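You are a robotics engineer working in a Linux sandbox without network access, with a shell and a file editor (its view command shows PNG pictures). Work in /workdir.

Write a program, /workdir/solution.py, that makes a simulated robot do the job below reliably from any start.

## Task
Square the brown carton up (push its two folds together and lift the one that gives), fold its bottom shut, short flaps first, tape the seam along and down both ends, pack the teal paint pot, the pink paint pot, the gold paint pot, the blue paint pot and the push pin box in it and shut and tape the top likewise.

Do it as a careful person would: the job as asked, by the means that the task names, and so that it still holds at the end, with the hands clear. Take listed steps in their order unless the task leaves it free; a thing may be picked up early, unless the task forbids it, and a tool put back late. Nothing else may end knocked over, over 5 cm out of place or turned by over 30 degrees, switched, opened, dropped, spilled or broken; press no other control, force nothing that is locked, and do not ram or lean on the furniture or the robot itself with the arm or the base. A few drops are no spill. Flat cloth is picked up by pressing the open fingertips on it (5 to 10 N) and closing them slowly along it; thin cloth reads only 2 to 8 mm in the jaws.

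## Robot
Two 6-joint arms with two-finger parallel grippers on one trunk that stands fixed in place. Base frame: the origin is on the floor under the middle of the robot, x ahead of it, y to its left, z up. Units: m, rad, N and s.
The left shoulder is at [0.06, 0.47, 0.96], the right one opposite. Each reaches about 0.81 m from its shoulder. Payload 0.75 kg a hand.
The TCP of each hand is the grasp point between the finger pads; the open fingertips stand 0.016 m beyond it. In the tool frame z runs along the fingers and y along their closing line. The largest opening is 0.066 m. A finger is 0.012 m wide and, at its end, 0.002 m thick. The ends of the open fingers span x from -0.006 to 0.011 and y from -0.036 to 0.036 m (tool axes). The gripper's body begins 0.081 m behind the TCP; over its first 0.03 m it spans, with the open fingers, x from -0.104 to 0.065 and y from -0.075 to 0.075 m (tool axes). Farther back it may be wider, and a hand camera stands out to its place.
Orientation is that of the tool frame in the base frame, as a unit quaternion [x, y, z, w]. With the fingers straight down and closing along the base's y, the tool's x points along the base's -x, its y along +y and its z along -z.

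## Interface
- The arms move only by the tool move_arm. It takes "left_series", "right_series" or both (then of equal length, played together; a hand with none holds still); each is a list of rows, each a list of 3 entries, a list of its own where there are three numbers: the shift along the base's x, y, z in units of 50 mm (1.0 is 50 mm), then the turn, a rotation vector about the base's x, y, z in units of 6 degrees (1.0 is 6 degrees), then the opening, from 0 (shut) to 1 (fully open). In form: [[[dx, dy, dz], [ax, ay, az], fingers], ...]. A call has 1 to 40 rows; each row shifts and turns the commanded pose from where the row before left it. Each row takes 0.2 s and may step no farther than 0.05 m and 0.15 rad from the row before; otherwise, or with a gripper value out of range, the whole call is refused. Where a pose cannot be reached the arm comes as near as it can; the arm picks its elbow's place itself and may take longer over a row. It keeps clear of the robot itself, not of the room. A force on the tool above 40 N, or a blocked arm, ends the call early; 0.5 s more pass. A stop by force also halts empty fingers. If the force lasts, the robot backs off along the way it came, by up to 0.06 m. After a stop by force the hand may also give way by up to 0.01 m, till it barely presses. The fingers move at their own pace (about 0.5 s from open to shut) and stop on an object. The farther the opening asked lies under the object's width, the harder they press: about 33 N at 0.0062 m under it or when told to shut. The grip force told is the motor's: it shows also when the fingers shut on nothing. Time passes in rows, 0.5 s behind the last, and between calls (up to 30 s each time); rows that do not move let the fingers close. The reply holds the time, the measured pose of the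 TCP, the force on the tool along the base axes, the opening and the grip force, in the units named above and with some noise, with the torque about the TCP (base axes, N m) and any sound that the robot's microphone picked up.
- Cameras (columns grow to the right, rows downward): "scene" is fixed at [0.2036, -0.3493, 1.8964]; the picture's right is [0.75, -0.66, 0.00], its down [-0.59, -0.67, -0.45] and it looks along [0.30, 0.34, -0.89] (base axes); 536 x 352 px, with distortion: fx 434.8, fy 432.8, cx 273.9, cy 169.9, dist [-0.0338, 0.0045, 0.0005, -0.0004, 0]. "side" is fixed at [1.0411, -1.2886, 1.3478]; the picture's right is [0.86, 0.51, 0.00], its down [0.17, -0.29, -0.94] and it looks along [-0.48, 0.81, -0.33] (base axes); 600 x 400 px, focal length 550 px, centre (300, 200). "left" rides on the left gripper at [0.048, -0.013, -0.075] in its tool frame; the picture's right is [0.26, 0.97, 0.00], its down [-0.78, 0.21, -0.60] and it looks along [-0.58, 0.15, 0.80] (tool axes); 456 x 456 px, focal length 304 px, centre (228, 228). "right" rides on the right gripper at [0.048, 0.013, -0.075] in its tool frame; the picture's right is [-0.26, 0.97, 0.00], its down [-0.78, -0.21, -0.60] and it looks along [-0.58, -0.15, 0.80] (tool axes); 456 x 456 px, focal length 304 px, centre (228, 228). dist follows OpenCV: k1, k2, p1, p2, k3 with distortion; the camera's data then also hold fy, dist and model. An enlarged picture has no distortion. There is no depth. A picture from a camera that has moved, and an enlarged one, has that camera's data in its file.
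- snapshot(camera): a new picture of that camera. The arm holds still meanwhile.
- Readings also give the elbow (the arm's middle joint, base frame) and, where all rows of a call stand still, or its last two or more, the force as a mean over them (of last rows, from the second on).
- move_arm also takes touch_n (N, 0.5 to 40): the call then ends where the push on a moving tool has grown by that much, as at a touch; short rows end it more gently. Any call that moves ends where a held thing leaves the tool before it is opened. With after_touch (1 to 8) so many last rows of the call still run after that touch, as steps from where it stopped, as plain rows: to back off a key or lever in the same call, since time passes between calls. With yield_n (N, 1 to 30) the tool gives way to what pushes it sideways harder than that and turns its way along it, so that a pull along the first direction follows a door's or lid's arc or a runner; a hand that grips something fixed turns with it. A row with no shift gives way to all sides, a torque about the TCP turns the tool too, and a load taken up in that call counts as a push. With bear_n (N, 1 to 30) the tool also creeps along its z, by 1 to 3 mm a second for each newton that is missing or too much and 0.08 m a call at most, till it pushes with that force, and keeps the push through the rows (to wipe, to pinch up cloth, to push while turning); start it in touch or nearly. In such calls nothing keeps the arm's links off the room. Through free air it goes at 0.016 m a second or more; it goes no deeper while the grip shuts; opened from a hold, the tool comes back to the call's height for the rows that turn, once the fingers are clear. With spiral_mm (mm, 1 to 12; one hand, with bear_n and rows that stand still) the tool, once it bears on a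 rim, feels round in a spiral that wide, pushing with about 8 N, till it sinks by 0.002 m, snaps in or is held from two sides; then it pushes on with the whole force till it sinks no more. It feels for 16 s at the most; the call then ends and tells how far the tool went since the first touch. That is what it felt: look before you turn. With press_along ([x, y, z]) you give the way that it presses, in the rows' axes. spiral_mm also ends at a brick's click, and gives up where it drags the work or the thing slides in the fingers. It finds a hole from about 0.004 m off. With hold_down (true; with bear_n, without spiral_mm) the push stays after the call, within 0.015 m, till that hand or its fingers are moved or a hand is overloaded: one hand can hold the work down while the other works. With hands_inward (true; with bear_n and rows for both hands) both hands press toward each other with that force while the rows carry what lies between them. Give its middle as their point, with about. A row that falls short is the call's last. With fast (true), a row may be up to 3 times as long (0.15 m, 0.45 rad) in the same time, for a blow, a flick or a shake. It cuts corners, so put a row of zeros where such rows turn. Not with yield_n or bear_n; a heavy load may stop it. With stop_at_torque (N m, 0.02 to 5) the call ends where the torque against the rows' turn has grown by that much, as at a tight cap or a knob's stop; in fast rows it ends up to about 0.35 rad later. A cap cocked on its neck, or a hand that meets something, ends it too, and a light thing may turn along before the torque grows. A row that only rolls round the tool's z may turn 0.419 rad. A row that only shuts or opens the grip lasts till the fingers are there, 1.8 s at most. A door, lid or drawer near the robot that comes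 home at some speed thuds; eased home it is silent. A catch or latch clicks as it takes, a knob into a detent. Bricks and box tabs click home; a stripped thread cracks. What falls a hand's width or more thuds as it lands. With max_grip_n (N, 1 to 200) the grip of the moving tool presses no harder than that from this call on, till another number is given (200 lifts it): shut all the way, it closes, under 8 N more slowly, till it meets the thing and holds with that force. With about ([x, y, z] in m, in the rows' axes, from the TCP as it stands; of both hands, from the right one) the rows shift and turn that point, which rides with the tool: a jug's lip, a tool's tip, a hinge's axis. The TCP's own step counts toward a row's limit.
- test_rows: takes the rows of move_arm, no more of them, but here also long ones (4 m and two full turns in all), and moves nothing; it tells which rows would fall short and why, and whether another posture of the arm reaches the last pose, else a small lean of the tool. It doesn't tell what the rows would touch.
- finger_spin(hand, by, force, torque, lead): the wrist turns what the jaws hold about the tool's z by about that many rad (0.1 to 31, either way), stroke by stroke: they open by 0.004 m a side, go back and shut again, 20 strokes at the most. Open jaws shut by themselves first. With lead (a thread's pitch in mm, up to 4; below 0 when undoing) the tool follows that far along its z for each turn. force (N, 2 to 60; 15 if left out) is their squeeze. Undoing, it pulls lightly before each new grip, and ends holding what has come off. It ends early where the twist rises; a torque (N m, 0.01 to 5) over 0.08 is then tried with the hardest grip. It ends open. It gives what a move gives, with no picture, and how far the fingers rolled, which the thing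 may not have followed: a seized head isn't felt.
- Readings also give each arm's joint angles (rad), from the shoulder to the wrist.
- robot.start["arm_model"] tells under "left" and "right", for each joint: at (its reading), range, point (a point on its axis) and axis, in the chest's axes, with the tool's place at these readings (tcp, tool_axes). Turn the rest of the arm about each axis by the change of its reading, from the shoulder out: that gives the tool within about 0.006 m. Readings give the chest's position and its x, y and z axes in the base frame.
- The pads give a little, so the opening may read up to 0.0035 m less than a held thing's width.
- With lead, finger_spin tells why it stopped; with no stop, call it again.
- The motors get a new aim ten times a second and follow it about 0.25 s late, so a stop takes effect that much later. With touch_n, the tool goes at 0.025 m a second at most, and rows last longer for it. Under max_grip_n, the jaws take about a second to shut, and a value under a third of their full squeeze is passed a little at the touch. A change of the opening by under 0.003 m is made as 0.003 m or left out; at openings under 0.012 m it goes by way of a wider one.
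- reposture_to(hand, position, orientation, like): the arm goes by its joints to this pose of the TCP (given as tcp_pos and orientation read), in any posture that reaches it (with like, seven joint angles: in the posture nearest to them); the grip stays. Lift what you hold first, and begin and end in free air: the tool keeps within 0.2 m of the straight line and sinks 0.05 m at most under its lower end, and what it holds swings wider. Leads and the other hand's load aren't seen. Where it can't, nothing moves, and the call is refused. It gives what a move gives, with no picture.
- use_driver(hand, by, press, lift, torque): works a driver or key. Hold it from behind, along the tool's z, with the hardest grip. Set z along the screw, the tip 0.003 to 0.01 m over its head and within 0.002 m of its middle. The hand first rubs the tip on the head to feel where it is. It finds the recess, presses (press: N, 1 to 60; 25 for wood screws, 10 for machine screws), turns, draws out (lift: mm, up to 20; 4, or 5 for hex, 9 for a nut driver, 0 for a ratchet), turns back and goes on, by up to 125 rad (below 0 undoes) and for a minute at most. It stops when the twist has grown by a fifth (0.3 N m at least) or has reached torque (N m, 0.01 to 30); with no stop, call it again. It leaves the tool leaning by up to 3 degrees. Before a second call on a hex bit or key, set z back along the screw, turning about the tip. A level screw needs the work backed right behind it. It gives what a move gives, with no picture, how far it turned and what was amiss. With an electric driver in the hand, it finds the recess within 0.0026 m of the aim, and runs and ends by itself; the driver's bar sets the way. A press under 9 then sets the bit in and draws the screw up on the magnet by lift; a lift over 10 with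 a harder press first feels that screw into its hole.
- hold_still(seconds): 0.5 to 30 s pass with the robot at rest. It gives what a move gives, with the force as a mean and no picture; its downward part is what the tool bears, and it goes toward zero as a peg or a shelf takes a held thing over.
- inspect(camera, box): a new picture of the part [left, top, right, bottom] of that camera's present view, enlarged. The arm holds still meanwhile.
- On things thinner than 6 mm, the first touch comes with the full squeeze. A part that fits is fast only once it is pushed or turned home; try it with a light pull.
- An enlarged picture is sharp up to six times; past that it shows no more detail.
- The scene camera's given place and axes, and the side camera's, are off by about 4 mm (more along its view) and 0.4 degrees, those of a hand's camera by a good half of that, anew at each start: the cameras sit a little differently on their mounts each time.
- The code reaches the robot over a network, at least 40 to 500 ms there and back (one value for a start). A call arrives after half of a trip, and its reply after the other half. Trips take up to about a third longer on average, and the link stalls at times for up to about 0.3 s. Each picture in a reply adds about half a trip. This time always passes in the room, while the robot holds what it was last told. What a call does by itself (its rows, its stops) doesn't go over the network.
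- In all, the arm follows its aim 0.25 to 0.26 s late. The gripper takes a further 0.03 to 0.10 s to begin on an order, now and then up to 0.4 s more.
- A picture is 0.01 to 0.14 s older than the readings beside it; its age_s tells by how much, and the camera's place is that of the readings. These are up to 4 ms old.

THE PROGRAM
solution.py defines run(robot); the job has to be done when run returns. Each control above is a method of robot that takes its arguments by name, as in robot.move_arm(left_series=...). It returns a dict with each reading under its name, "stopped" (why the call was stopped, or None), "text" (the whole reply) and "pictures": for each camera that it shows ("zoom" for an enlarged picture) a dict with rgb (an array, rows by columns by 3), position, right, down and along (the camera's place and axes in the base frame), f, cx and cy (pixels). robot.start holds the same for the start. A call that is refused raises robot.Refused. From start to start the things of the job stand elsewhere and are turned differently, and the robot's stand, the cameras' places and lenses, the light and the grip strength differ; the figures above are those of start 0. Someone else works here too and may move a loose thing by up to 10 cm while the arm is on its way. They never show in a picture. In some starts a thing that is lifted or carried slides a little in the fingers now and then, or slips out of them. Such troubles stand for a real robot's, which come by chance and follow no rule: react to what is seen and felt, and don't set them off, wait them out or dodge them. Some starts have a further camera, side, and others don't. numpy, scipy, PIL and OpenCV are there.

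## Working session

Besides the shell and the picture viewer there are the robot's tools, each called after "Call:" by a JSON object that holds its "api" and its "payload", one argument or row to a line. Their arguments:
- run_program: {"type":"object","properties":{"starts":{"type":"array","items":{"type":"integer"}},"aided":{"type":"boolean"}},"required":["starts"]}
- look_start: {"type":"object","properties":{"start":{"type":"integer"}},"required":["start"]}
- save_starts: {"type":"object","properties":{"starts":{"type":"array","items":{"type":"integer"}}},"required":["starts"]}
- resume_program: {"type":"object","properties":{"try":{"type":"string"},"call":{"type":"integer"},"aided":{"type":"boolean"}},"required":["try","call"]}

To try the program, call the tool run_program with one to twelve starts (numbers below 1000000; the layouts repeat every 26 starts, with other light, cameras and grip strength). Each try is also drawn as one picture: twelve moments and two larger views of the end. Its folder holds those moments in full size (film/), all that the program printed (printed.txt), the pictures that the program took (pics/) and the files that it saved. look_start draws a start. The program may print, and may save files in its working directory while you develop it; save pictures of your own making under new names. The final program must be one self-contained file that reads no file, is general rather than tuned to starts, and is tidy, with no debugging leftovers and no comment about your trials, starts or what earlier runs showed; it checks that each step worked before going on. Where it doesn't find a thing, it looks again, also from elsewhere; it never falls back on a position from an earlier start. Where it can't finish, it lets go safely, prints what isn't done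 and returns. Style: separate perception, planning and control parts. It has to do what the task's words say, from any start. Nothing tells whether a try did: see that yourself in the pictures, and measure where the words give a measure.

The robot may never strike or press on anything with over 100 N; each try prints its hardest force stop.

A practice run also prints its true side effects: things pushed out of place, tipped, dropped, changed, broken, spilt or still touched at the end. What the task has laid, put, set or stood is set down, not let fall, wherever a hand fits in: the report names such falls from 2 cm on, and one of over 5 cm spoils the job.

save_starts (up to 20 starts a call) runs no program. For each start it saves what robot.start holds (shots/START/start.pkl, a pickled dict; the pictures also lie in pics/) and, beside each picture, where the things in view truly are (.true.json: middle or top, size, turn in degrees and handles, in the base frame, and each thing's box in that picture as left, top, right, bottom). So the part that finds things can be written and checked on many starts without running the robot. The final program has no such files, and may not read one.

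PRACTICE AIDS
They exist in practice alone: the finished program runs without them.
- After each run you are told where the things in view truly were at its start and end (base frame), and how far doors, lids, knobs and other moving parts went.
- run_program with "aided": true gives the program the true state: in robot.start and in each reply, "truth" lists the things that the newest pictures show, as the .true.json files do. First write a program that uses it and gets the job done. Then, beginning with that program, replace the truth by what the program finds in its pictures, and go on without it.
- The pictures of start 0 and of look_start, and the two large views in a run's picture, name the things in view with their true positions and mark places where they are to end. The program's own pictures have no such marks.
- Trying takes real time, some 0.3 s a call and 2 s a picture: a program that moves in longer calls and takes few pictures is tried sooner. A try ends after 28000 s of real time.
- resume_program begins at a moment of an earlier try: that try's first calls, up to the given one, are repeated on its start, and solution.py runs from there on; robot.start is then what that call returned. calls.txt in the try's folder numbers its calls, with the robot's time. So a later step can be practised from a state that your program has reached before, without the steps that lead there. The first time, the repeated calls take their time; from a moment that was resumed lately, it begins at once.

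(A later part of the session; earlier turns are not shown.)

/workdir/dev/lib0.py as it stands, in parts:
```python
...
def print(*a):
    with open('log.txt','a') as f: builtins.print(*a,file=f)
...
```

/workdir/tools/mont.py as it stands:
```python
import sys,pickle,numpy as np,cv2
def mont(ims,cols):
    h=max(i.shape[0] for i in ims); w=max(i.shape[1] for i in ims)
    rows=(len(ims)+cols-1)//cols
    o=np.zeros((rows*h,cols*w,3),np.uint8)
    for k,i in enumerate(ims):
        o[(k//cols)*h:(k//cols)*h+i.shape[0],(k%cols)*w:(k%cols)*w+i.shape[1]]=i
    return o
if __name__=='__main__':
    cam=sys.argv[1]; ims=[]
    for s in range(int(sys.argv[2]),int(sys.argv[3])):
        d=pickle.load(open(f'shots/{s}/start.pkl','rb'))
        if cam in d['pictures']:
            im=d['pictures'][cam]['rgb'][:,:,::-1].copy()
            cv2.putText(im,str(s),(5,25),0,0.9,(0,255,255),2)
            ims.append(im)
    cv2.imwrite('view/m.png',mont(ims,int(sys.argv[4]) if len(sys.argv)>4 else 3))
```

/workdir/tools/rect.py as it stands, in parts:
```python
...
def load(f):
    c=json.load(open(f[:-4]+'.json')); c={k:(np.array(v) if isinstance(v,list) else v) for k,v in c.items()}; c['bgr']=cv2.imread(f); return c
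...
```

View /workdir/view/m.png

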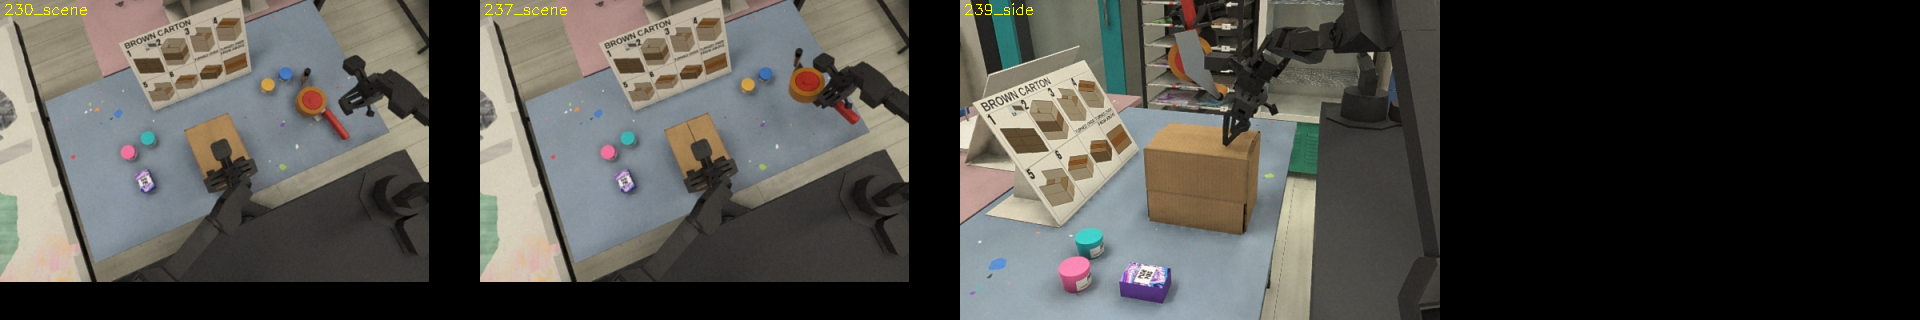

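```bash
cd /workdir && ls && ls dev tools && cat dev/lib0.py
```

```text
__pycache__
dev
pics
runs
shots
solution.py
start0
tools
view
dev:
e1.py
e10.py
e11.py
e12.py
e13.py
e14.py
e15.py
e16.py
e17.py
e18.py
e19.py
e2.py
e20.py
e21.py
e22.py
e23.py
e24.py
e25.py
e3.py
e4.py
e5.py
e6.py
e7.py
e8.py
e9.py
lib0.py

tools:
b.sh
f.sh
layouts.py
mont.py
r.sh
rect.py
stiff.py
z.py
import math, pickle
import numpy as np, cv2
from scipy.spatial.transform import Rotation as Rot
np.set_printoptions(precision=4,suppress=True,linewidth=200)
A=np.array
import builtins
def print(*a):
    with open('log.txt','a') as f: builtins.print(*a,file=f)
def unit(v): v=A(v,float); return v/np.linalg.norm(v)
def rv(v): return Rot.from_rotvec(v).as_matrix()
def logR(R): return Rot.from_matrix(R).as_rotvec()
def Rx(a): return rv([a,0,0])
def Ry(a): return rv([0,a,0])
def Rz(a): return rv([0,0,a])
rad=math.radians; deg=math.degrees
def tool(z,y=None,x=None):
    z=unit(z)
    if y is not None:
        y=unit(A(y,float)-z*np.dot(y,z)); x=np.cross(y,z)
    else:
        x=unit(A(x,float)-z*np.dot(x,z)); y=np.cross(z,x)
    return np.c_[x,y,z]
SH={'left':A([.06,.47,.96]),'right':A([.06,-.47,.96])}
LO=A([-3.054,-1.815,0.035,-3.054,-1.832,-3.054]); HI=A([3.054,1.221,3.106,3.054,2.199,3.054])
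def canon(h,q7):
    s=-1 if h=='left' else 1
    return A([s*q7[0],q7[1],q7[3],s*q7[4],q7[5],s*q7[6]])
def uncanon(h,q):
    s=-1 if h=='left' else 1
    return [float(v) for v in (s*q[0],q[1],0,q[2],s*q[3],q[4],s*q[5])]
def fk(h,q,full=False):
    R=Rz(q[0])@Ry(q[1]); e=SH[h]+R@[.06,0,.3]
    R=R@Ry(q[2]); w=e+R@[0,0,.3]
    R=R@Rz(q[3])@Ry(q[4])@Rz(q[5])
    p=w+R@[0,0,.2]
    return (p,R,e,w) if full else (p,R)
def wrap(a): return (a+np.pi)%(2*np.pi)-np.pi
def ik(h,p,R):
    w=A(p)-R[:,2]*.2-SH[h]
    q0=math.atan2(w[1],w[0]); r=math.hypot(w[0],w[1]); d=np.linalg.norm(w)
    l1=math.hypot(.06,.3); o=math.atan2(.06,.3)
    c=(d*d-l1*l1-.09)/(2*l1*.3)
    if abs(c)>1: return []
    b=math.acos(c)
    a=math.atan2(r,w[2])-math.atan2(.3*math.sin(b),l1+.3*math.cos(b))
    q1=a-o; q2=b+o
    M=(Rz(q0)@Ry(q1+q2)).T@R
    out=[]
    for s in (1,-1):
        q4=s*math.acos(np.clip(M[2,2],-1,1))
        q3=math.atan2(s*M[1,2],s*M[0,2]); q5=math.atan2(s*M[2,1],-s*M[2,0])
        q=A([q0,q1,q2,q3,q4,q5])
        if np.all(q>=LO) and np.all(q<=HI): out.append(q)
    return out
class Count:
    def __init__(s,r,b): s._r=r; s._b=b; s.start=r.start
    def __getattr__(s,n):
        f=getattr(s._r,n)
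        def g(**kw):
            s._b.n+=1; r=f(**kw); s._b.take(r); return r
        return g
class Bot:
    def __init__(s,robot,resume=None):
        s.r=Count(robot,s); s.log=[]; s.cmd={}; s.g={}; s.n=0; s.mem={}
        s.take(robot.start)
        if resume:
            import glob
            L=pickle.load(open(glob.glob(f'/workdir/runs/{resume[0]}*/calls.pkl')[0],'rb')); s.n=resume[1]
            s.log=[x for x in L if len(x)<4 or x[3]<=s.n]; x=s.log[-1]; s.take(x[1]); s.take(robot.start); s.cmd=dict(x[0])
            s.g=dict(x[4]) if len(x)>4 else {h:s.w[h]/.066 for h in SH}
            if len(x)>5: s.mem=x[5]; s.hold=s.mem.get('hold')
            st=pickle.load(open('/workdir/shots/%d/start.pkl'%resume[2],'rb'))
            for c in ('scene','side'): CAMS[c]=st['pictures'][c]
            return
        for h in SH:
            s.cmd[h]=(s.p[h].copy(),s.R[h].copy()); s.g[h]=1.0 if s.w[h]>0.06 else 0.0
    def take(s,r):
        s.last=r
        if 'left_tcp_pos' in r:
            s.p={h:A(r[h+'_tcp_pos']) for h in SH}
            s.q={h:canon(h,r[h+'_joint angles']) for h in SH}
            s.R={h:Rot.from_quat(r[h+'_orientation']).as_matrix() for h in SH}
            s.F={h:A(r[h+'_wrist_force']) for h in SH}
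            s.w={h:r[h+'_width'] for h in SH}
        if 'truth' in r: s.T={t['name'].replace('brown carton ','').replace('brown ',''):t for t in r['truth']}
    def path(s,h,wps,v=.025,w=.12):
        """wps: list of (p,R,g)"""
        p,R=s.cmd[h]; g=s.g[h]; out=[]
        for wp in wps:
            P,Q,G=(list(wp)+[None,None])[:3]
            P=p if P is None else A(P,float); Q=R if Q is None else Q; G=g if G is None else G
            d=logR(Q@R.T); n=max(1,int(np.ceil(max(np.linalg.norm(P-p)/v,np.linalg.norm(d)/w))))
            for i in range(1,n+1): out.append((p+(P-p)*i/n,rv(d*i/n)@R,G))
            p,R,g=P,Q,G
        return out
    def play(s,paths,quiet=False,**kw):
        n=max(len(x) for x in paths.values())
        paths={h:x+[x[-1]]*(n-len(x)) for h,x in paths.items()}
        for h,x in paths.items():
            for i,(P,Q,G) in enumerate(x):
                if not ik(h,P,Q): raise RuntimeError(f'unreachable {h} row {i}/{len(x)} {P} z={Q[:,2]}')
        for a in range(0,n,40):
            args={}
            for h,x in paths.items():
                p,R=s.cmd[h]; rows=[]
                for P,Q,G in x[a:a+40]:
                    rows.append([((P-p)/.05).tolist(),(logR(Q@R.T)/rad(6)).tolist(),float(G)]); p,R=P,Q
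                args[h+'_series']=rows; s.cmd[h]=(p,R); s.g[h]=G
            r=s.r.move_arm(**args,**kw)
            if not quiet:
                for h in paths: s.show(h)
            short=[v for k,v in r.items() if 'out of reach' in k]
            if short and not r['stopped']: r['stopped']='SHORT '+str(short)
            if r['stopped']:
                print('   STOPPED',r['stopped'][:150])
                for h in paths: s.cmd[h]=(s.p[h].copy(),s.R[h].copy())
            s.log.append((dict(s.cmd),{k:v for k,v in r.items() if k not in('pictures','text')},kw,s.n,dict(s.g),dict(s.mem))); pickle.dump(s.log,open('calls.pkl','wb'))
            if r['stopped'] and 'touch_n' not in kw: raise RuntimeError('stopped')
            if r['stopped']: return r
            ex=[l for l in r['text'].split('\n') if not l.startswith(('left','right','clock','chest','stops so'))]
            if ex: print('   TXT',ex)
        return r
    def qpath(s,h,p,R,g=None,dq=.1,branch=None):
        q0=min(ik(h,*s.cmd[h]) or [s.q[h]],key=lambda q:np.abs(q-s.q[h]).sum())
        sol=ik(h,p,R)
        if branch: sol=[q for q in sol if q[4]*branch>0]
        q1=min(sol,key=lambda q:np.abs(q-q0).sum())
        print('   q',q0.round(2),'->',q1.round(2))
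        g=s.g[h] if g is None else g
        n=int(np.ceil(max(np.abs(q1-q0).max()/dq,1)))
        while True:
            ps=[fk(h,q0+(q1-q0)*i/n) for i in range(n+1)]
            if all(np.linalg.norm(a[0]-c[0])<.03 and np.linalg.norm(logR(a[1]@c[1].T))<.13 for a,c in zip(ps,ps[1:])): break
            n+=1
        return [(a[0],a[1],g) for a in ps[1:]]
    def goq(s,h,p,R,g=None,dq=.1,branch=None,**kw): return s.play({h:s.qpath(h,p,R,g,dq,branch)},**kw)
    def show(s,h):
        f=lambda v:' '.join(f'{x:.0f}' for x in v)
        print(f'#{s.n} {h[0]} p',f(s.p[h]*1e3),'e',f((s.p[h]-s.cmd[h][0])*1e3),'|',f(np.degrees(logR(s.R[h]@s.cmd[h][1].T))),'F',f(s.F[h]),'w',round(s.w[h]*1e3,1))
    def go(s,h,*wps,v=.025,w=.12,**kw):
        return s.play({h:s.path(h,wps,v,w)},**kw)
    def go2(s,L,Rr,v=.025,w=.12,**kw):
        return s.play({'left':s.path('left',L,v,w),'right':s.path('right',Rr,v,w)},**kw)
    def snap(s,cam):
        r=s.r.snapshot(camera=cam);  return r['pictures'][cam]
    def zoom(s,cam,c,rad_m):
        P=s.r.start['pictures'][cam] if cam not in CAMS else CAMS[cam]
        d=A(c)-P['position']; z=d@P['along']; u=P['cx']+P['f']*(d@P['right'])/z; v=P['cy']+P['f']*(d@P['down'])/z
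        k=P['f']*rad_m/z; H,W=P['rgb'].shape[:2]
        r=s.r.inspect(camera=cam,box=[int(max(0,u-k)),int(max(0,v-k)),int(min(W,u+k)),int(min(H,v+k))])
        return r['pictures']['zoom']
    def truth(s,*names):
        for n,t in s.T.items():
            if not names or any(k in n for k in names): print('     ',n,{k:v for k,v in t.items() if k in('centre','top','yaw','tilt','now','axis','pivot','handles','size') or k not in ('name','moves','shut_open','foot_top_z')})
    def angles(s):
        print('   ANG',' '.join(n[0]+n.split()[1][0].upper()+f"={t['now']:.1f}" for n,t in sorted(s.T.items()) if 'now' in t), s.T.get('inside',{}).get('top'),s.T.get('inside',{}).get('yaw'))
CAMS={}

def cframe(b):
    """carton frame from truth"""
    T=b.T; t=T['inside']; a=rad(t['yaw']); X=A([np.cos(a),np.sin(a),0]); Y=A([-np.sin(a),np.cos(a),0]); Z=A([0,0,1.])
    o=A(t['top'])+Y*.0421; o[2]=.74
    return o,X,Y,Z
def tip(p,R): return p-R[:,2]*.016

def gunframe(t):
    a=rad(t['yaw']); return A(t['centre']),Rz(a)
GRIP=A([-.042,-.0176,-.014]); ROLLER=A([.1415,-.0505,0])
G2T=np.diag([-1.,1,-1])   # tool axes in the gun frame
def gunpose(roller,m,phi):
    """TCP pose for the roller's middle at roller, moving along m, tilt phi (negative: handle leads)"""
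    m=unit(m); dn=A([0,0,-1.]); gx=dn*np.cos(rad(phi))+m*np.sin(rad(phi)); gy=-m*np.cos(rad(phi))+dn*np.sin(rad(phi))
    G=np.c_[gx,gy,np.cross(gx,gy)]
    return A(roller)+G@(GRIP-ROLLER),G@G2T
def pickgun(b):
    c,G=gunframe(b.T['red tape gun']); p=c+G@GRIP; R=G@G2T
    b.go('right',(p+[0,0,.12],R,1))
    b.go('right',(p+[0,0,.04],R,1))
    e=b.p['right']-b.cmd['right'][0]; e[2]=0
    b.go('right',(p-e+[0,0,.004],R,1),v=.012); b.go('right',(p-e-[0,0,.03],R,1),v=.004,touch_n=6)
    b.go('right',(None,None,0))
    b.go('right',(p+[0,0,.2],R,0),v=.02)
    return p,R
from scipy.optimize import least_squares
def guntrue(b,G0=None):
    t=b.T['red tape gun']; c=A(t['centre']); hd=A(t['handles'][0])-c
    if G0 is None: G0=b.R['right']@G2T
    def res(v):
        G=rv(v)@G0
        return np.r_[(G@[-.0931,-.0176,0]-hd)/.0006,(deg(math.acos(np.clip(G[2,2],-1,1)))-t['tilt'])/.4,wrap(math.atan2(G[1,0],G[0,0])-rad(t['yaw']))*math.hypot(G[0,0],G[1,0])/.006,v*.5]
    G=rv(least_squares(res,np.zeros(3)).x)@G0
    return c,G
def inhand(b,say=True):
    c,G=guntrue(b); p,R=b.p['right'],b.R['right']
    b.hold=(G.T@(p-c),G.T@R)
    if say: print('   inhand',(b.hold[0]*1e3).round(1),np.degrees(logR(b.hold[1]@G2T)).round(1),'roller',((c+G@ROLLER)*1e3).round(1),'axis',G[:,2].round(3),'gx',G[:,0].round(2))
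    return c+G@ROLLER,G
def gunG(m,phi):
    m=unit(m); dn=A([0,0,-1.]); gx=dn*np.cos(rad(phi))+m*np.sin(rad(phi)); gy=-m*np.cos(rad(phi))+dn*np.sin(rad(phi))
    return np.c_[gx,gy,np.cross(gx,gy)]
def gp(b,roller,m,phi):
    G=gunG(m,phi)
    return A(roller)+G@(b.hold[0]-ROLLER),G@b.hold[1]

FLIP=np.diag([-1.,-1,1])
def track(h,poses,branch=1):
    qs=[]
    for p,R in poses:
        s=[q for q in ik(h,p,R) if q[4]*branch>0]
        if not s: return None
        if qs and np.abs(s[0]-qs[-1]).max()>2: return None
        qs.append(s[0])
    return A(qs)
def report(h,poses):
    for f in (0,1):
        for br in (1,-1):
            q=track(h,[(p,R@FLIP if f else R) for p,R in poses],br)
            print('   flip',f,'branch',br,None if q is None else (q.min(0).round(2),q.max(0).round(2)))
def bestflip(h,poses,branch=1):
    c=[]
    for F in (np.eye(3),FLIP):
        q=track(h,[(p,R@F) for p,R in poses],branch)
        c.append((np.inf if q is None else np.abs(q[:,5]).max(),F))
    return min(c,key=lambda x:x[0])[1]
Z=A([0,0,1.]); ex=A([1,0,0.]); ey=A([0,1,0.])
def box(b,top=.914):
    t=b.T['inside']; a=t['yaw']; a=(a+90)%180-90
    L=Rz(rad(a))[:,0]; c=A(t['top']); c[2]=top
    return c,L,np.cross(Z,L)
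```

```bash
cd /workdir && cat tools/b.sh tools/r.sh tools/f.sh tools/z.py && cat dev/e24.py dev/e25.py && ls -d */ && ls tries 2>/dev/null | tail -5
```

```text
#!/bin/bash
cd /workdir; cat dev/lib0.py "$@" > solution.py; python3 -m py_compile solution.py
#!/bin/bash
cd /workdir; d=$(ls -d runs/* | tail -1); echo $d; grep -v "TXT \['stops so" $d/log.txt | sed 's/the force on the tool changed by as much as was asked.*/TOUCH/' | cut -c1-${W:-170}; cat $d/printed.txt | tail -${P:-4}
#!/bin/bash
cd /workdir; tools/r.sh | sed 's/[bf]T=[-0-9.]* //g; s/[lr]T=[-0-9.]* //g; s/[br]W=[-0-9.]* //g'
import sys; sys.path.insert(0,'tools')
from mont import mont
import cv2,glob
# usage: z.py run pattern cols [scale] [from] [to]
run=sorted(glob.glob(f'runs/{sys.argv[1]}*'))[-1]
f=sorted(glob.glob(run+'/'+sys.argv[2]))
sc=float(sys.argv[4]) if len(sys.argv)>4 else 1
if len(sys.argv)>6: f=f[int(sys.argv[5]):int(sys.argv[6])]
elif len(sys.argv)>5: f=f[int(sys.argv[5]):]
print([x.split('/')[-1] for x in f])
ims=[]
for x in f:
    im=cv2.resize(cv2.imread(x),None,fx=sc,fy=sc,interpolation=cv2.INTER_AREA)
    cv2.putText(im,x.split('/')[-1][:-4],(3,14),0,0.5,(0,255,255),1)
    ims.append(im)
import numpy as np
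if not ims: ims=[np.zeros((20,20,3),"uint8")]
cv2.imwrite('view/m.png',mont(ims,int(sys.argv[3])))
def run(robot):
    b=Bot(robot,('041',152,20))
    c=A([.387,.005,.914]); L=Rz(rad(3))[:,0]; W=np.cross(Z,L)
    def pose(s,a,r,lean,off=0):
        R=tool(-Z-s*W*np.tan(rad(lean)),x=-s*W)
        d=Z*np.cos(rad(a))-s*W*np.sin(rad(a)); n=Z*np.sin(rad(a))+s*W*np.cos(rad(a))
        return tip(c+s*W*.077+d*r+n*(.004+off)-ex*.004,R),R,0
    def up(p,h): return (p[0]+Z*h,p[1],p[2])
    b.goq('left',*up(pose(1,38,.05,35,.03),.04),branch=1)
    b.goq('right',*up(pose(-1,38,.05,35,.03),.04),branch=1)
    b.go2([pose(1,38,.05,35,.015)],[pose(-1,38,.05,35,.015)])
    for a in (50,70,90,110,125):
        b.go2([pose(1,a,.05,35)],[pose(-1,a,.05,35)],v=.01); b.angles()
    b.r.hold_still(seconds=3)
    b.go2([pose(1,80,.05,35),pose(1,50,.05,35,.02),up(pose(1,50,.05,35,.02),.03)],[pose(-1,80,.05,35),pose(-1,50,.05,35,.02),up(pose(-1,50,.05,35,.02),.03)]); b.angles()
    b.goq('right',A([.38,-.44,.95]),tool(-Z,y=ey),1,branch=1)
    b.snap('scene'); b.truth('carton','wall')
    t=b.T['left wall']['centre']; u=b.T['right wall']['centre']; c=(A(t)+u)/2; c[2]=.914; L=unit(A(u)-t); W=np.cross(Z,L)
    RL=tool(-Z+L*np.tan(rad(25)),y=W); p=c-L*.055
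    b.goq('left',tip(p+Z*.08,RL),RL,1,branch=1)
    b.go('left',(tip(p+Z*.05,RL),),v=.01); e=b.p['left']-b.cmd['left'][0]; e[2]=0; p=p-e
    for h in (.03,.01,-.01,-.025):
        b.go('left',(tip(p+Z*h,RL),),v=.01); b.angles()
    b.zoom('side',c,.22); b.zoom('scene',c,.2)
    b.truth('carton','wall')
    b.snap('scene'); b.truth('gun')
    pickgun(b); inhand(b); b.angles()
def run(robot):
    b=Bot(robot,('042',173,20))
    b.T['red tape gun']={'centre': [0.442, -0.421, 0.769],'yaw':10}
    pickgun(b); b.snap('scene'); inhand(b)
    m=-ex
    p,R=gp(b,[.45,-.25,.96],m,10)
    b.goq('right',p,R,0,branch=1); b.snap('side'); inhand(b)
    b.go('right',gp(b,[.48,0,.96],m,10)); r,G=inhand(b)
    b.zoom('side',[.48,0,.98],.2)
__pycache__/
dev/
pics/
runs/
shots/
start0/
tools/
view/
```

View /workdir/start0/pics/000_scene.png

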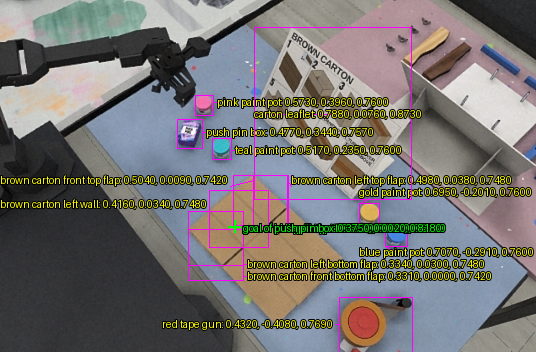

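```bash
cd /workdir && ls runs | tr '\n' ' '; ls runs/043*/ runs/043*/pics runs/043*/film; ls view pics | head -50; cat runs/043*/log.txt | cut -c1-200
```

```text
003_start0 004_start4 005_start0 006_start16 007_start17 008_start17 009_start1 010_start20 011_start20 012_start2 013_start4 014_start4 015_start20 016_start20 017_start20 018_start20 019_start20 020_start20 021_start20 022_start20 023_start20 024_start20 025_start20 026_start20 027_start20 028_start20 029_start20 030_start20 031_start20 032_start20 033_start20 034_start20 035_start20 036_start20 037_start20 038_start20 039_start20 040_start20 041_start20 042_start20 043_start20 runs/043_start20/:
calls.pkl
calls.txt
film
film.png
log.txt
pics
printed.txt
solution.py

runs/043_start20/film:
00_334s.png
01_334s.png
02_352s.png
03_352s.png
04_371s.png
05_371s.png
06_377s.png
07_377s.png
08_389s.png
09_389s.png
10_395s.png
11_395s.png

runs/043_start20/pics:
230_scene.json
230_scene.png
237_scene.json
237_scene.png
239_side.json
239_side.png
pics:

view:
layouts.png
m.png
m1.png
#174 r p 402 -445 888 e -2 1 13 | -1 -1 -0 F 2 0 2 w 65.9
#175 r p 403 -445 810 e -1 1 15 | -1 -1 0 F 2 1 2 w 65.9
#176 r p 403 -445 773 e -2 2 14 | -1 -1 1 F 2 1 3 w 65.9
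#177 r p 402 -445 758 e -2 2 32 | -1 -1 1 F 2 0 4 w 65.9
   STOPPED stopped in row 6 (right hand): the force on the tool changed by as much as was asked; the commanded pose now lies on the row's line, as far along as t
#178 r p 403 -445 758 e 1 -0 0 | 0 -0 -0 F 3 0 -1 w 20.1
#179 r p 400 -446 941 e -3 -0 -14 | -1 2 0 F 0 1 -8 w 20.1
   inhand [-43.8 -16.4 -13. ] [ -0.1 -10.7  -0.9] roller [ 587.  -444.1  912.1] axis [0.221 0.041 0.974] gx [ 0.96  0.19 -0.22]
   q [ 0.07  0.01  1.92  0.    1.22 -0.1 ] -> [0.08 0.38 1.33 1.4  1.5  1.63]
#181 r p 522 -239 1122 e 6 -2 -15 | -2 2 0 F -10 -1 -7 w 19.9
   inhand [-55.7 -14.7  -2.9] [-1.6 -7.3  0.2] roller [ 444.  -260.8  938.5] axis [-0.007 -0.994  0.105] gx [-0.22 -0.1  -0.97]
```

View /workdir/runs/043_start20/film.png

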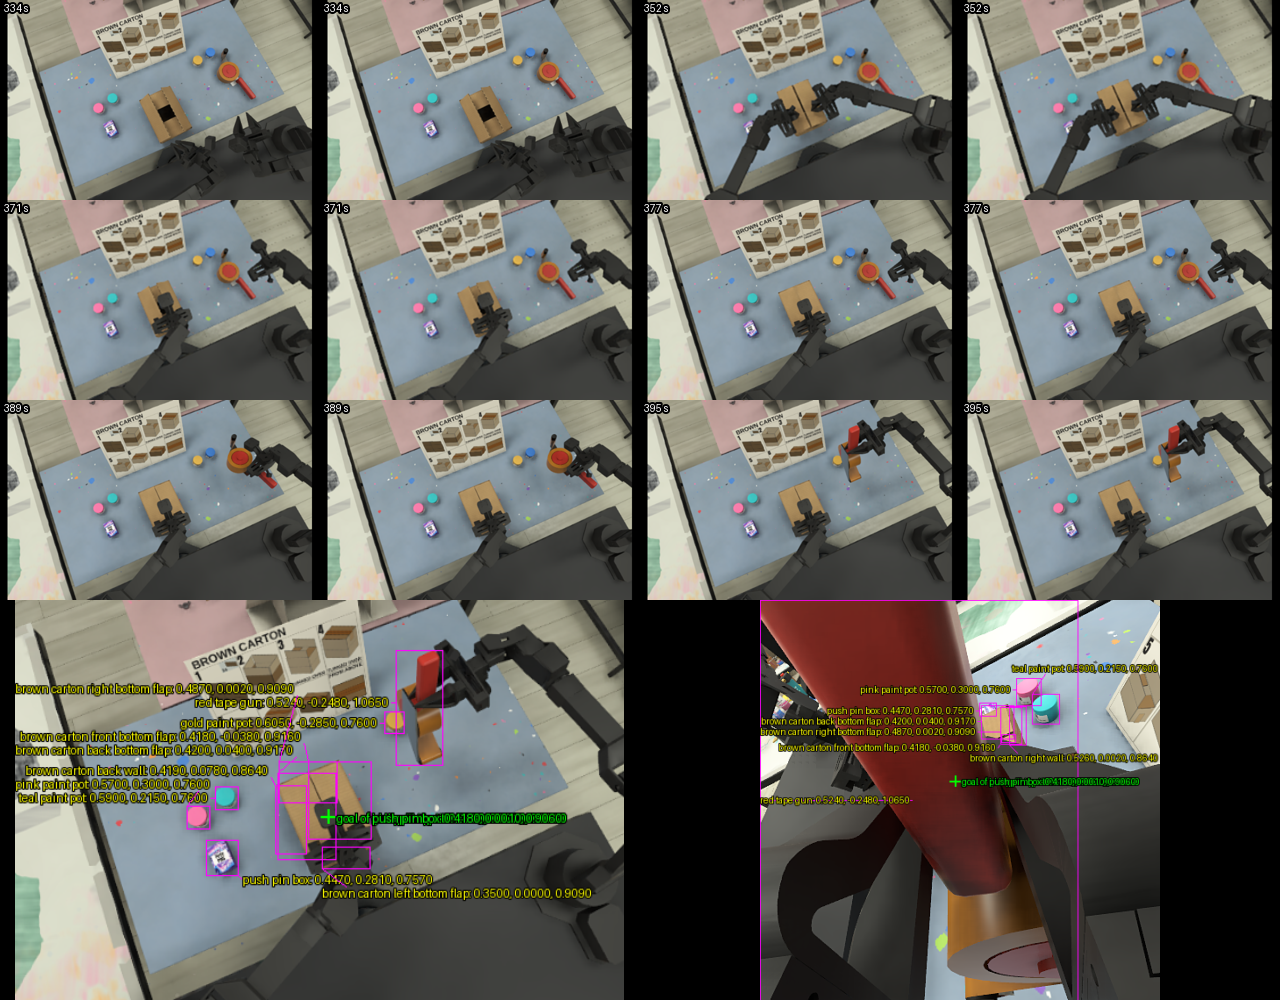

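```bash
cd /workdir && for d in runs/00* runs/01[0-7]*; do echo $d $(ls $d/pics | wc -l) $(ls $d/pics | grep png | sed 's/[0-9]*_//' | sort | uniq -c | tr -s ' \n' ' '); done; grep -n "tape\|gun" runs/0*/printed.txt | head -10; python3 -c "
import json
t=json.load(open('shots/20/pics/000_scene.true.json'))
for x in t['things']: print(x)
"
```

```text
runs/003_start0 18 1 left.png 1 right.png 1 scene.png 1 side.png 5 zoom.png
runs/004_start4 20 1 left.png 1 right.png 1 scene.png 1 side.png 6 zoom.png
runs/005_start0 32 1 left.png 7 right.png 1 scene.png 1 side.png 6 zoom.png
runs/006_start16 26 1 left.png 1 right.png 1 scene.png 1 side.png 9 zoom.png
runs/007_start17 22 1 left.png 1 right.png 1 scene.png 1 side.png 7 zoom.png
runs/008_start17 22 1 left.png 1 right.png 1 scene.png 1 side.png 7 zoom.png
runs/009_start1 18 1 left.png 1 right.png 1 scene.png 1 side.png 5 zoom.png
runs/010_start20 24 1 left.png 1 right.png 1 scene.png 1 side.png 8 zoom.png
runs/011_start20 26 1 left.png 2 right.png 1 scene.png 1 side.png 8 zoom.png
runs/012_start2 20 1 left.png 1 right.png 1 scene.png 1 side.png 6 zoom.png
runs/013_start4 20 1 left.png 1 right.png 1 scene.png 1 side.png 6 zoom.png
runs/014_start4 26 1 left.png 1 right.png 1 scene.png 1 side.png 9 zoom.png
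runs/015_start20 18 1 left.png 1 right.png 1 scene.png 1 side.png 5 zoom.png
runs/016_start20 8 1 left.png 1 right.png 1 scene.png 1 side.png
runs/017_start20 24 3 left.png 3 right.png 1 scene.png 1 side.png 4 zoom.png
runs/003_start0/printed.txt:42:{'name': 'red tape gun', 'centre': [0.432, -0.408, 0.769], 'size': [0.307, 0.125, 0.058], 'yaw': 11.0, 'tilt': 0, 'foot_top_z': [0.74, 0.798], 'handles': [[0.344, -0.443, 0.769]]}
runs/005_start0/printed.txt:15:      red tape gun {'centre': [0.432, -0.408, 0.769], 'size': [0.307, 0.125, 0.058], 'yaw': 11.0, 'tilt': 0, 'handles': [[0.344, -0.443, 0.769]]}
runs/042_start20/printed.txt:7:    pickgun(b); inhand(b); b.angles()
runs/042_start20/printed.txt:9:  File "solution.py", line 176, in pickgun
runs/042_start20/printed.txt:10:    c,G=gunframe(b.T['red tape gun']); p=c+G@GRIP; R=G@G2T
runs/042_start20/printed.txt:12:KeyError: 'red tape gun'
{'name': 'brown carton', 'centre': [0.43, 0.025, 0.742], 'size': [0.21, 0.096, 0.004], 'yaw': -90.0, 'tilt': 0, 'foot_top_z': [0.74, 0.743]}
{'name': 'teal paint pot', 'centre': [0.59, 0.215, 0.76], 'size': [0.051, 0.051, 0.04], 'yaw': -79.0, 'tilt': 0, 'foot_top_z': [0.74, 0.78], 'box': [176, 164, 196, 184]}
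{'name': 'brown carton inside', 'top': [0.388, 0.025, 0.818], 'size': [0.198, 0.138], 'yaw': -90.0}
{'name': 'pink paint pot', 'centre': [0.57, 0.3, 0.76], 'size': [0.051, 0.051, 0.04], 'yaw': -76.0, 'tilt': 0, 'foot_top_z': [0.74, 0.78], 'box': [151, 181, 171, 201]}
{'name': 'gold paint pot', 'centre': [0.605, -0.285, 0.76], 'size': [0.051, 0.051, 0.04], 'yaw': -99.0, 'tilt': 0, 'foot_top_z': [0.74, 0.78], 'box': [325, 98, 343, 117]}
{'name': 'blue paint pot', 'centre': [0.62, -0.37, 0.76], 'size': [0.051, 0.051, 0.04], 'yaw': -103.0, 'tilt': 0, 'foot_top_z': [0.74, 0.78], 'box': [347, 84, 366, 104]}
{'name': 'push pin box', 'centre': [0.45, 0.28, 0.757], 'size': [0.05, 0.075, 0.034], 'yaw': -87.0, 'tilt': 0, 'foot_top_z': [0.74, 0.774], 'box': [168, 213, 191, 240]}
{'name': 'brown carton back bottom flap', 'centre': [0.344, -0.125, 0.751], 'handles': [[0.314, -0.159, 0.751]], 'moves': 'turns', 'axis': [0.0, -1.0, 0.0], 'pivot': [0.382, -0.125, 0.751], 'now': 0.0, 'shut_open': [90.0, 0.0], 'box': [287, 195, 359, 230]}
{'name': 'brown carton back wall', 'centre': [0.43, -0.125, 0.751], 'moves': 'turns', 'axis': [-1.0, 0.0, 0.0], 'pivot': [0.43, -0.23, 0.749], 'now': 178.0, 'shut_open': [90.0, 0.0], 'box': [272, 155, 343, 207]}
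{'name': 'brown carton front bottom flap', 'centre': [0.344, 0.025, 0.742], 'handles': [[0.314, 0.059, 0.742]], 'moves': 'turns', 'axis': [0.0, 1.0, 0.0], 'pivot': [0.382, 0.025, 0.742], 'now': 0.0, 'shut_open': [90.0, 0.0], 'box': [249, 207, 311, 251]}
{'name': 'brown carton left bottom flap', 'centre': [0.348, 0.055, 0.748], 'handles': [[0.318, 0.031, 0.749]], 'moves': 'turns', 'axis': [0.0, -1.0, 0.03], 'pivot': [0.386, 0.055, 0.748], 'now': 0.0, 'shut_open': [90.0, 0.0], 'box': [241, 206, 294, 249]}
{'name': 'brown carton back top flap', 'centre': [0.516, -0.125, 0.751], 'handles': [[0.546, -0.125, 0.751]], 'moves': 'turns', 'axis': [0.0, 1.0, 0.0], 'pivot': [0.478, -0.125, 0.751], 'now': 0.0, 'shut_open': [90.0, 0.0], 'box': [264, 130, 326, 177]}
{'name': 'brown carton left wall', 'centre': [0.43, 0.055, 0.748], 'moves': 'turns', 'axis': [-1.0, 0.0, 0.0], 'pivot': [0.43, -0.02, 0.749], 'now': 2.0, 'shut_open': [90.0, 0.0], 'box': [227, 178, 285, 226]}
{'name': 'brown carton front top flap', 'centre': [0.516, 0.025, 0.742], 'handles': [[0.546, 0.025, 0.742]], 'moves': 'turns', 'axis': [0.0, -1.0, 0.0], 'pivot': [0.478, 0.025, 0.742], 'now': 0.0, 'shut_open': [90.0, 0.0], 'box': [218, 155, 273, 178]}
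{'name': 'brown carton left top flap', 'centre': [0.512, 0.055, 0.748], 'handles': [[0.542, 0.055, 0.748]], 'moves': 'turns', 'axis': [0.0, 1.0, -0.03], 'pivot': [0.474, 0.055, 0.748], 'now': 0.0, 'shut_open': [90.0, 0.0], 'box': [219, 156, 272, 198]}
{'name': 'red tape gun', 'centre': [0.442, -0.421, 0.769], 'size': [0.307, 0.125, 0.058], 'yaw': 10.0, 'tilt': 0, 'foot_top_z': [0.74, 0.798], 'handles': [[0.353, -0.454, 0.769]], 'box': [369, 84, 437, 175]}
```

```bash
cd /workdir && python3 tools/z.py 005 'pics/*.png' 5 0.55 && cp view/m.png view/m1.png && python3 tools/z.py 006 'pics/*zoom.png' 3 0.7
```

```text
['000_left.png', '000_right.png', '000_scene.png', '000_side.png', '006_right.png', '007_zoom.png', '008_zoom.png', '011_right.png', '012_zoom.png', '013_zoom.png', '015_right.png', '016_zoom.png', '019_zoom.png', '022_right.png', '024_right.png', '027_right.png']
['006_zoom.png', '007_zoom.png', '011_zoom.png', '014_zoom.png', '016_zoom.png', '019_zoom.png', '021_zoom.png', '024_zoom.png', '026_zoom.png']
```

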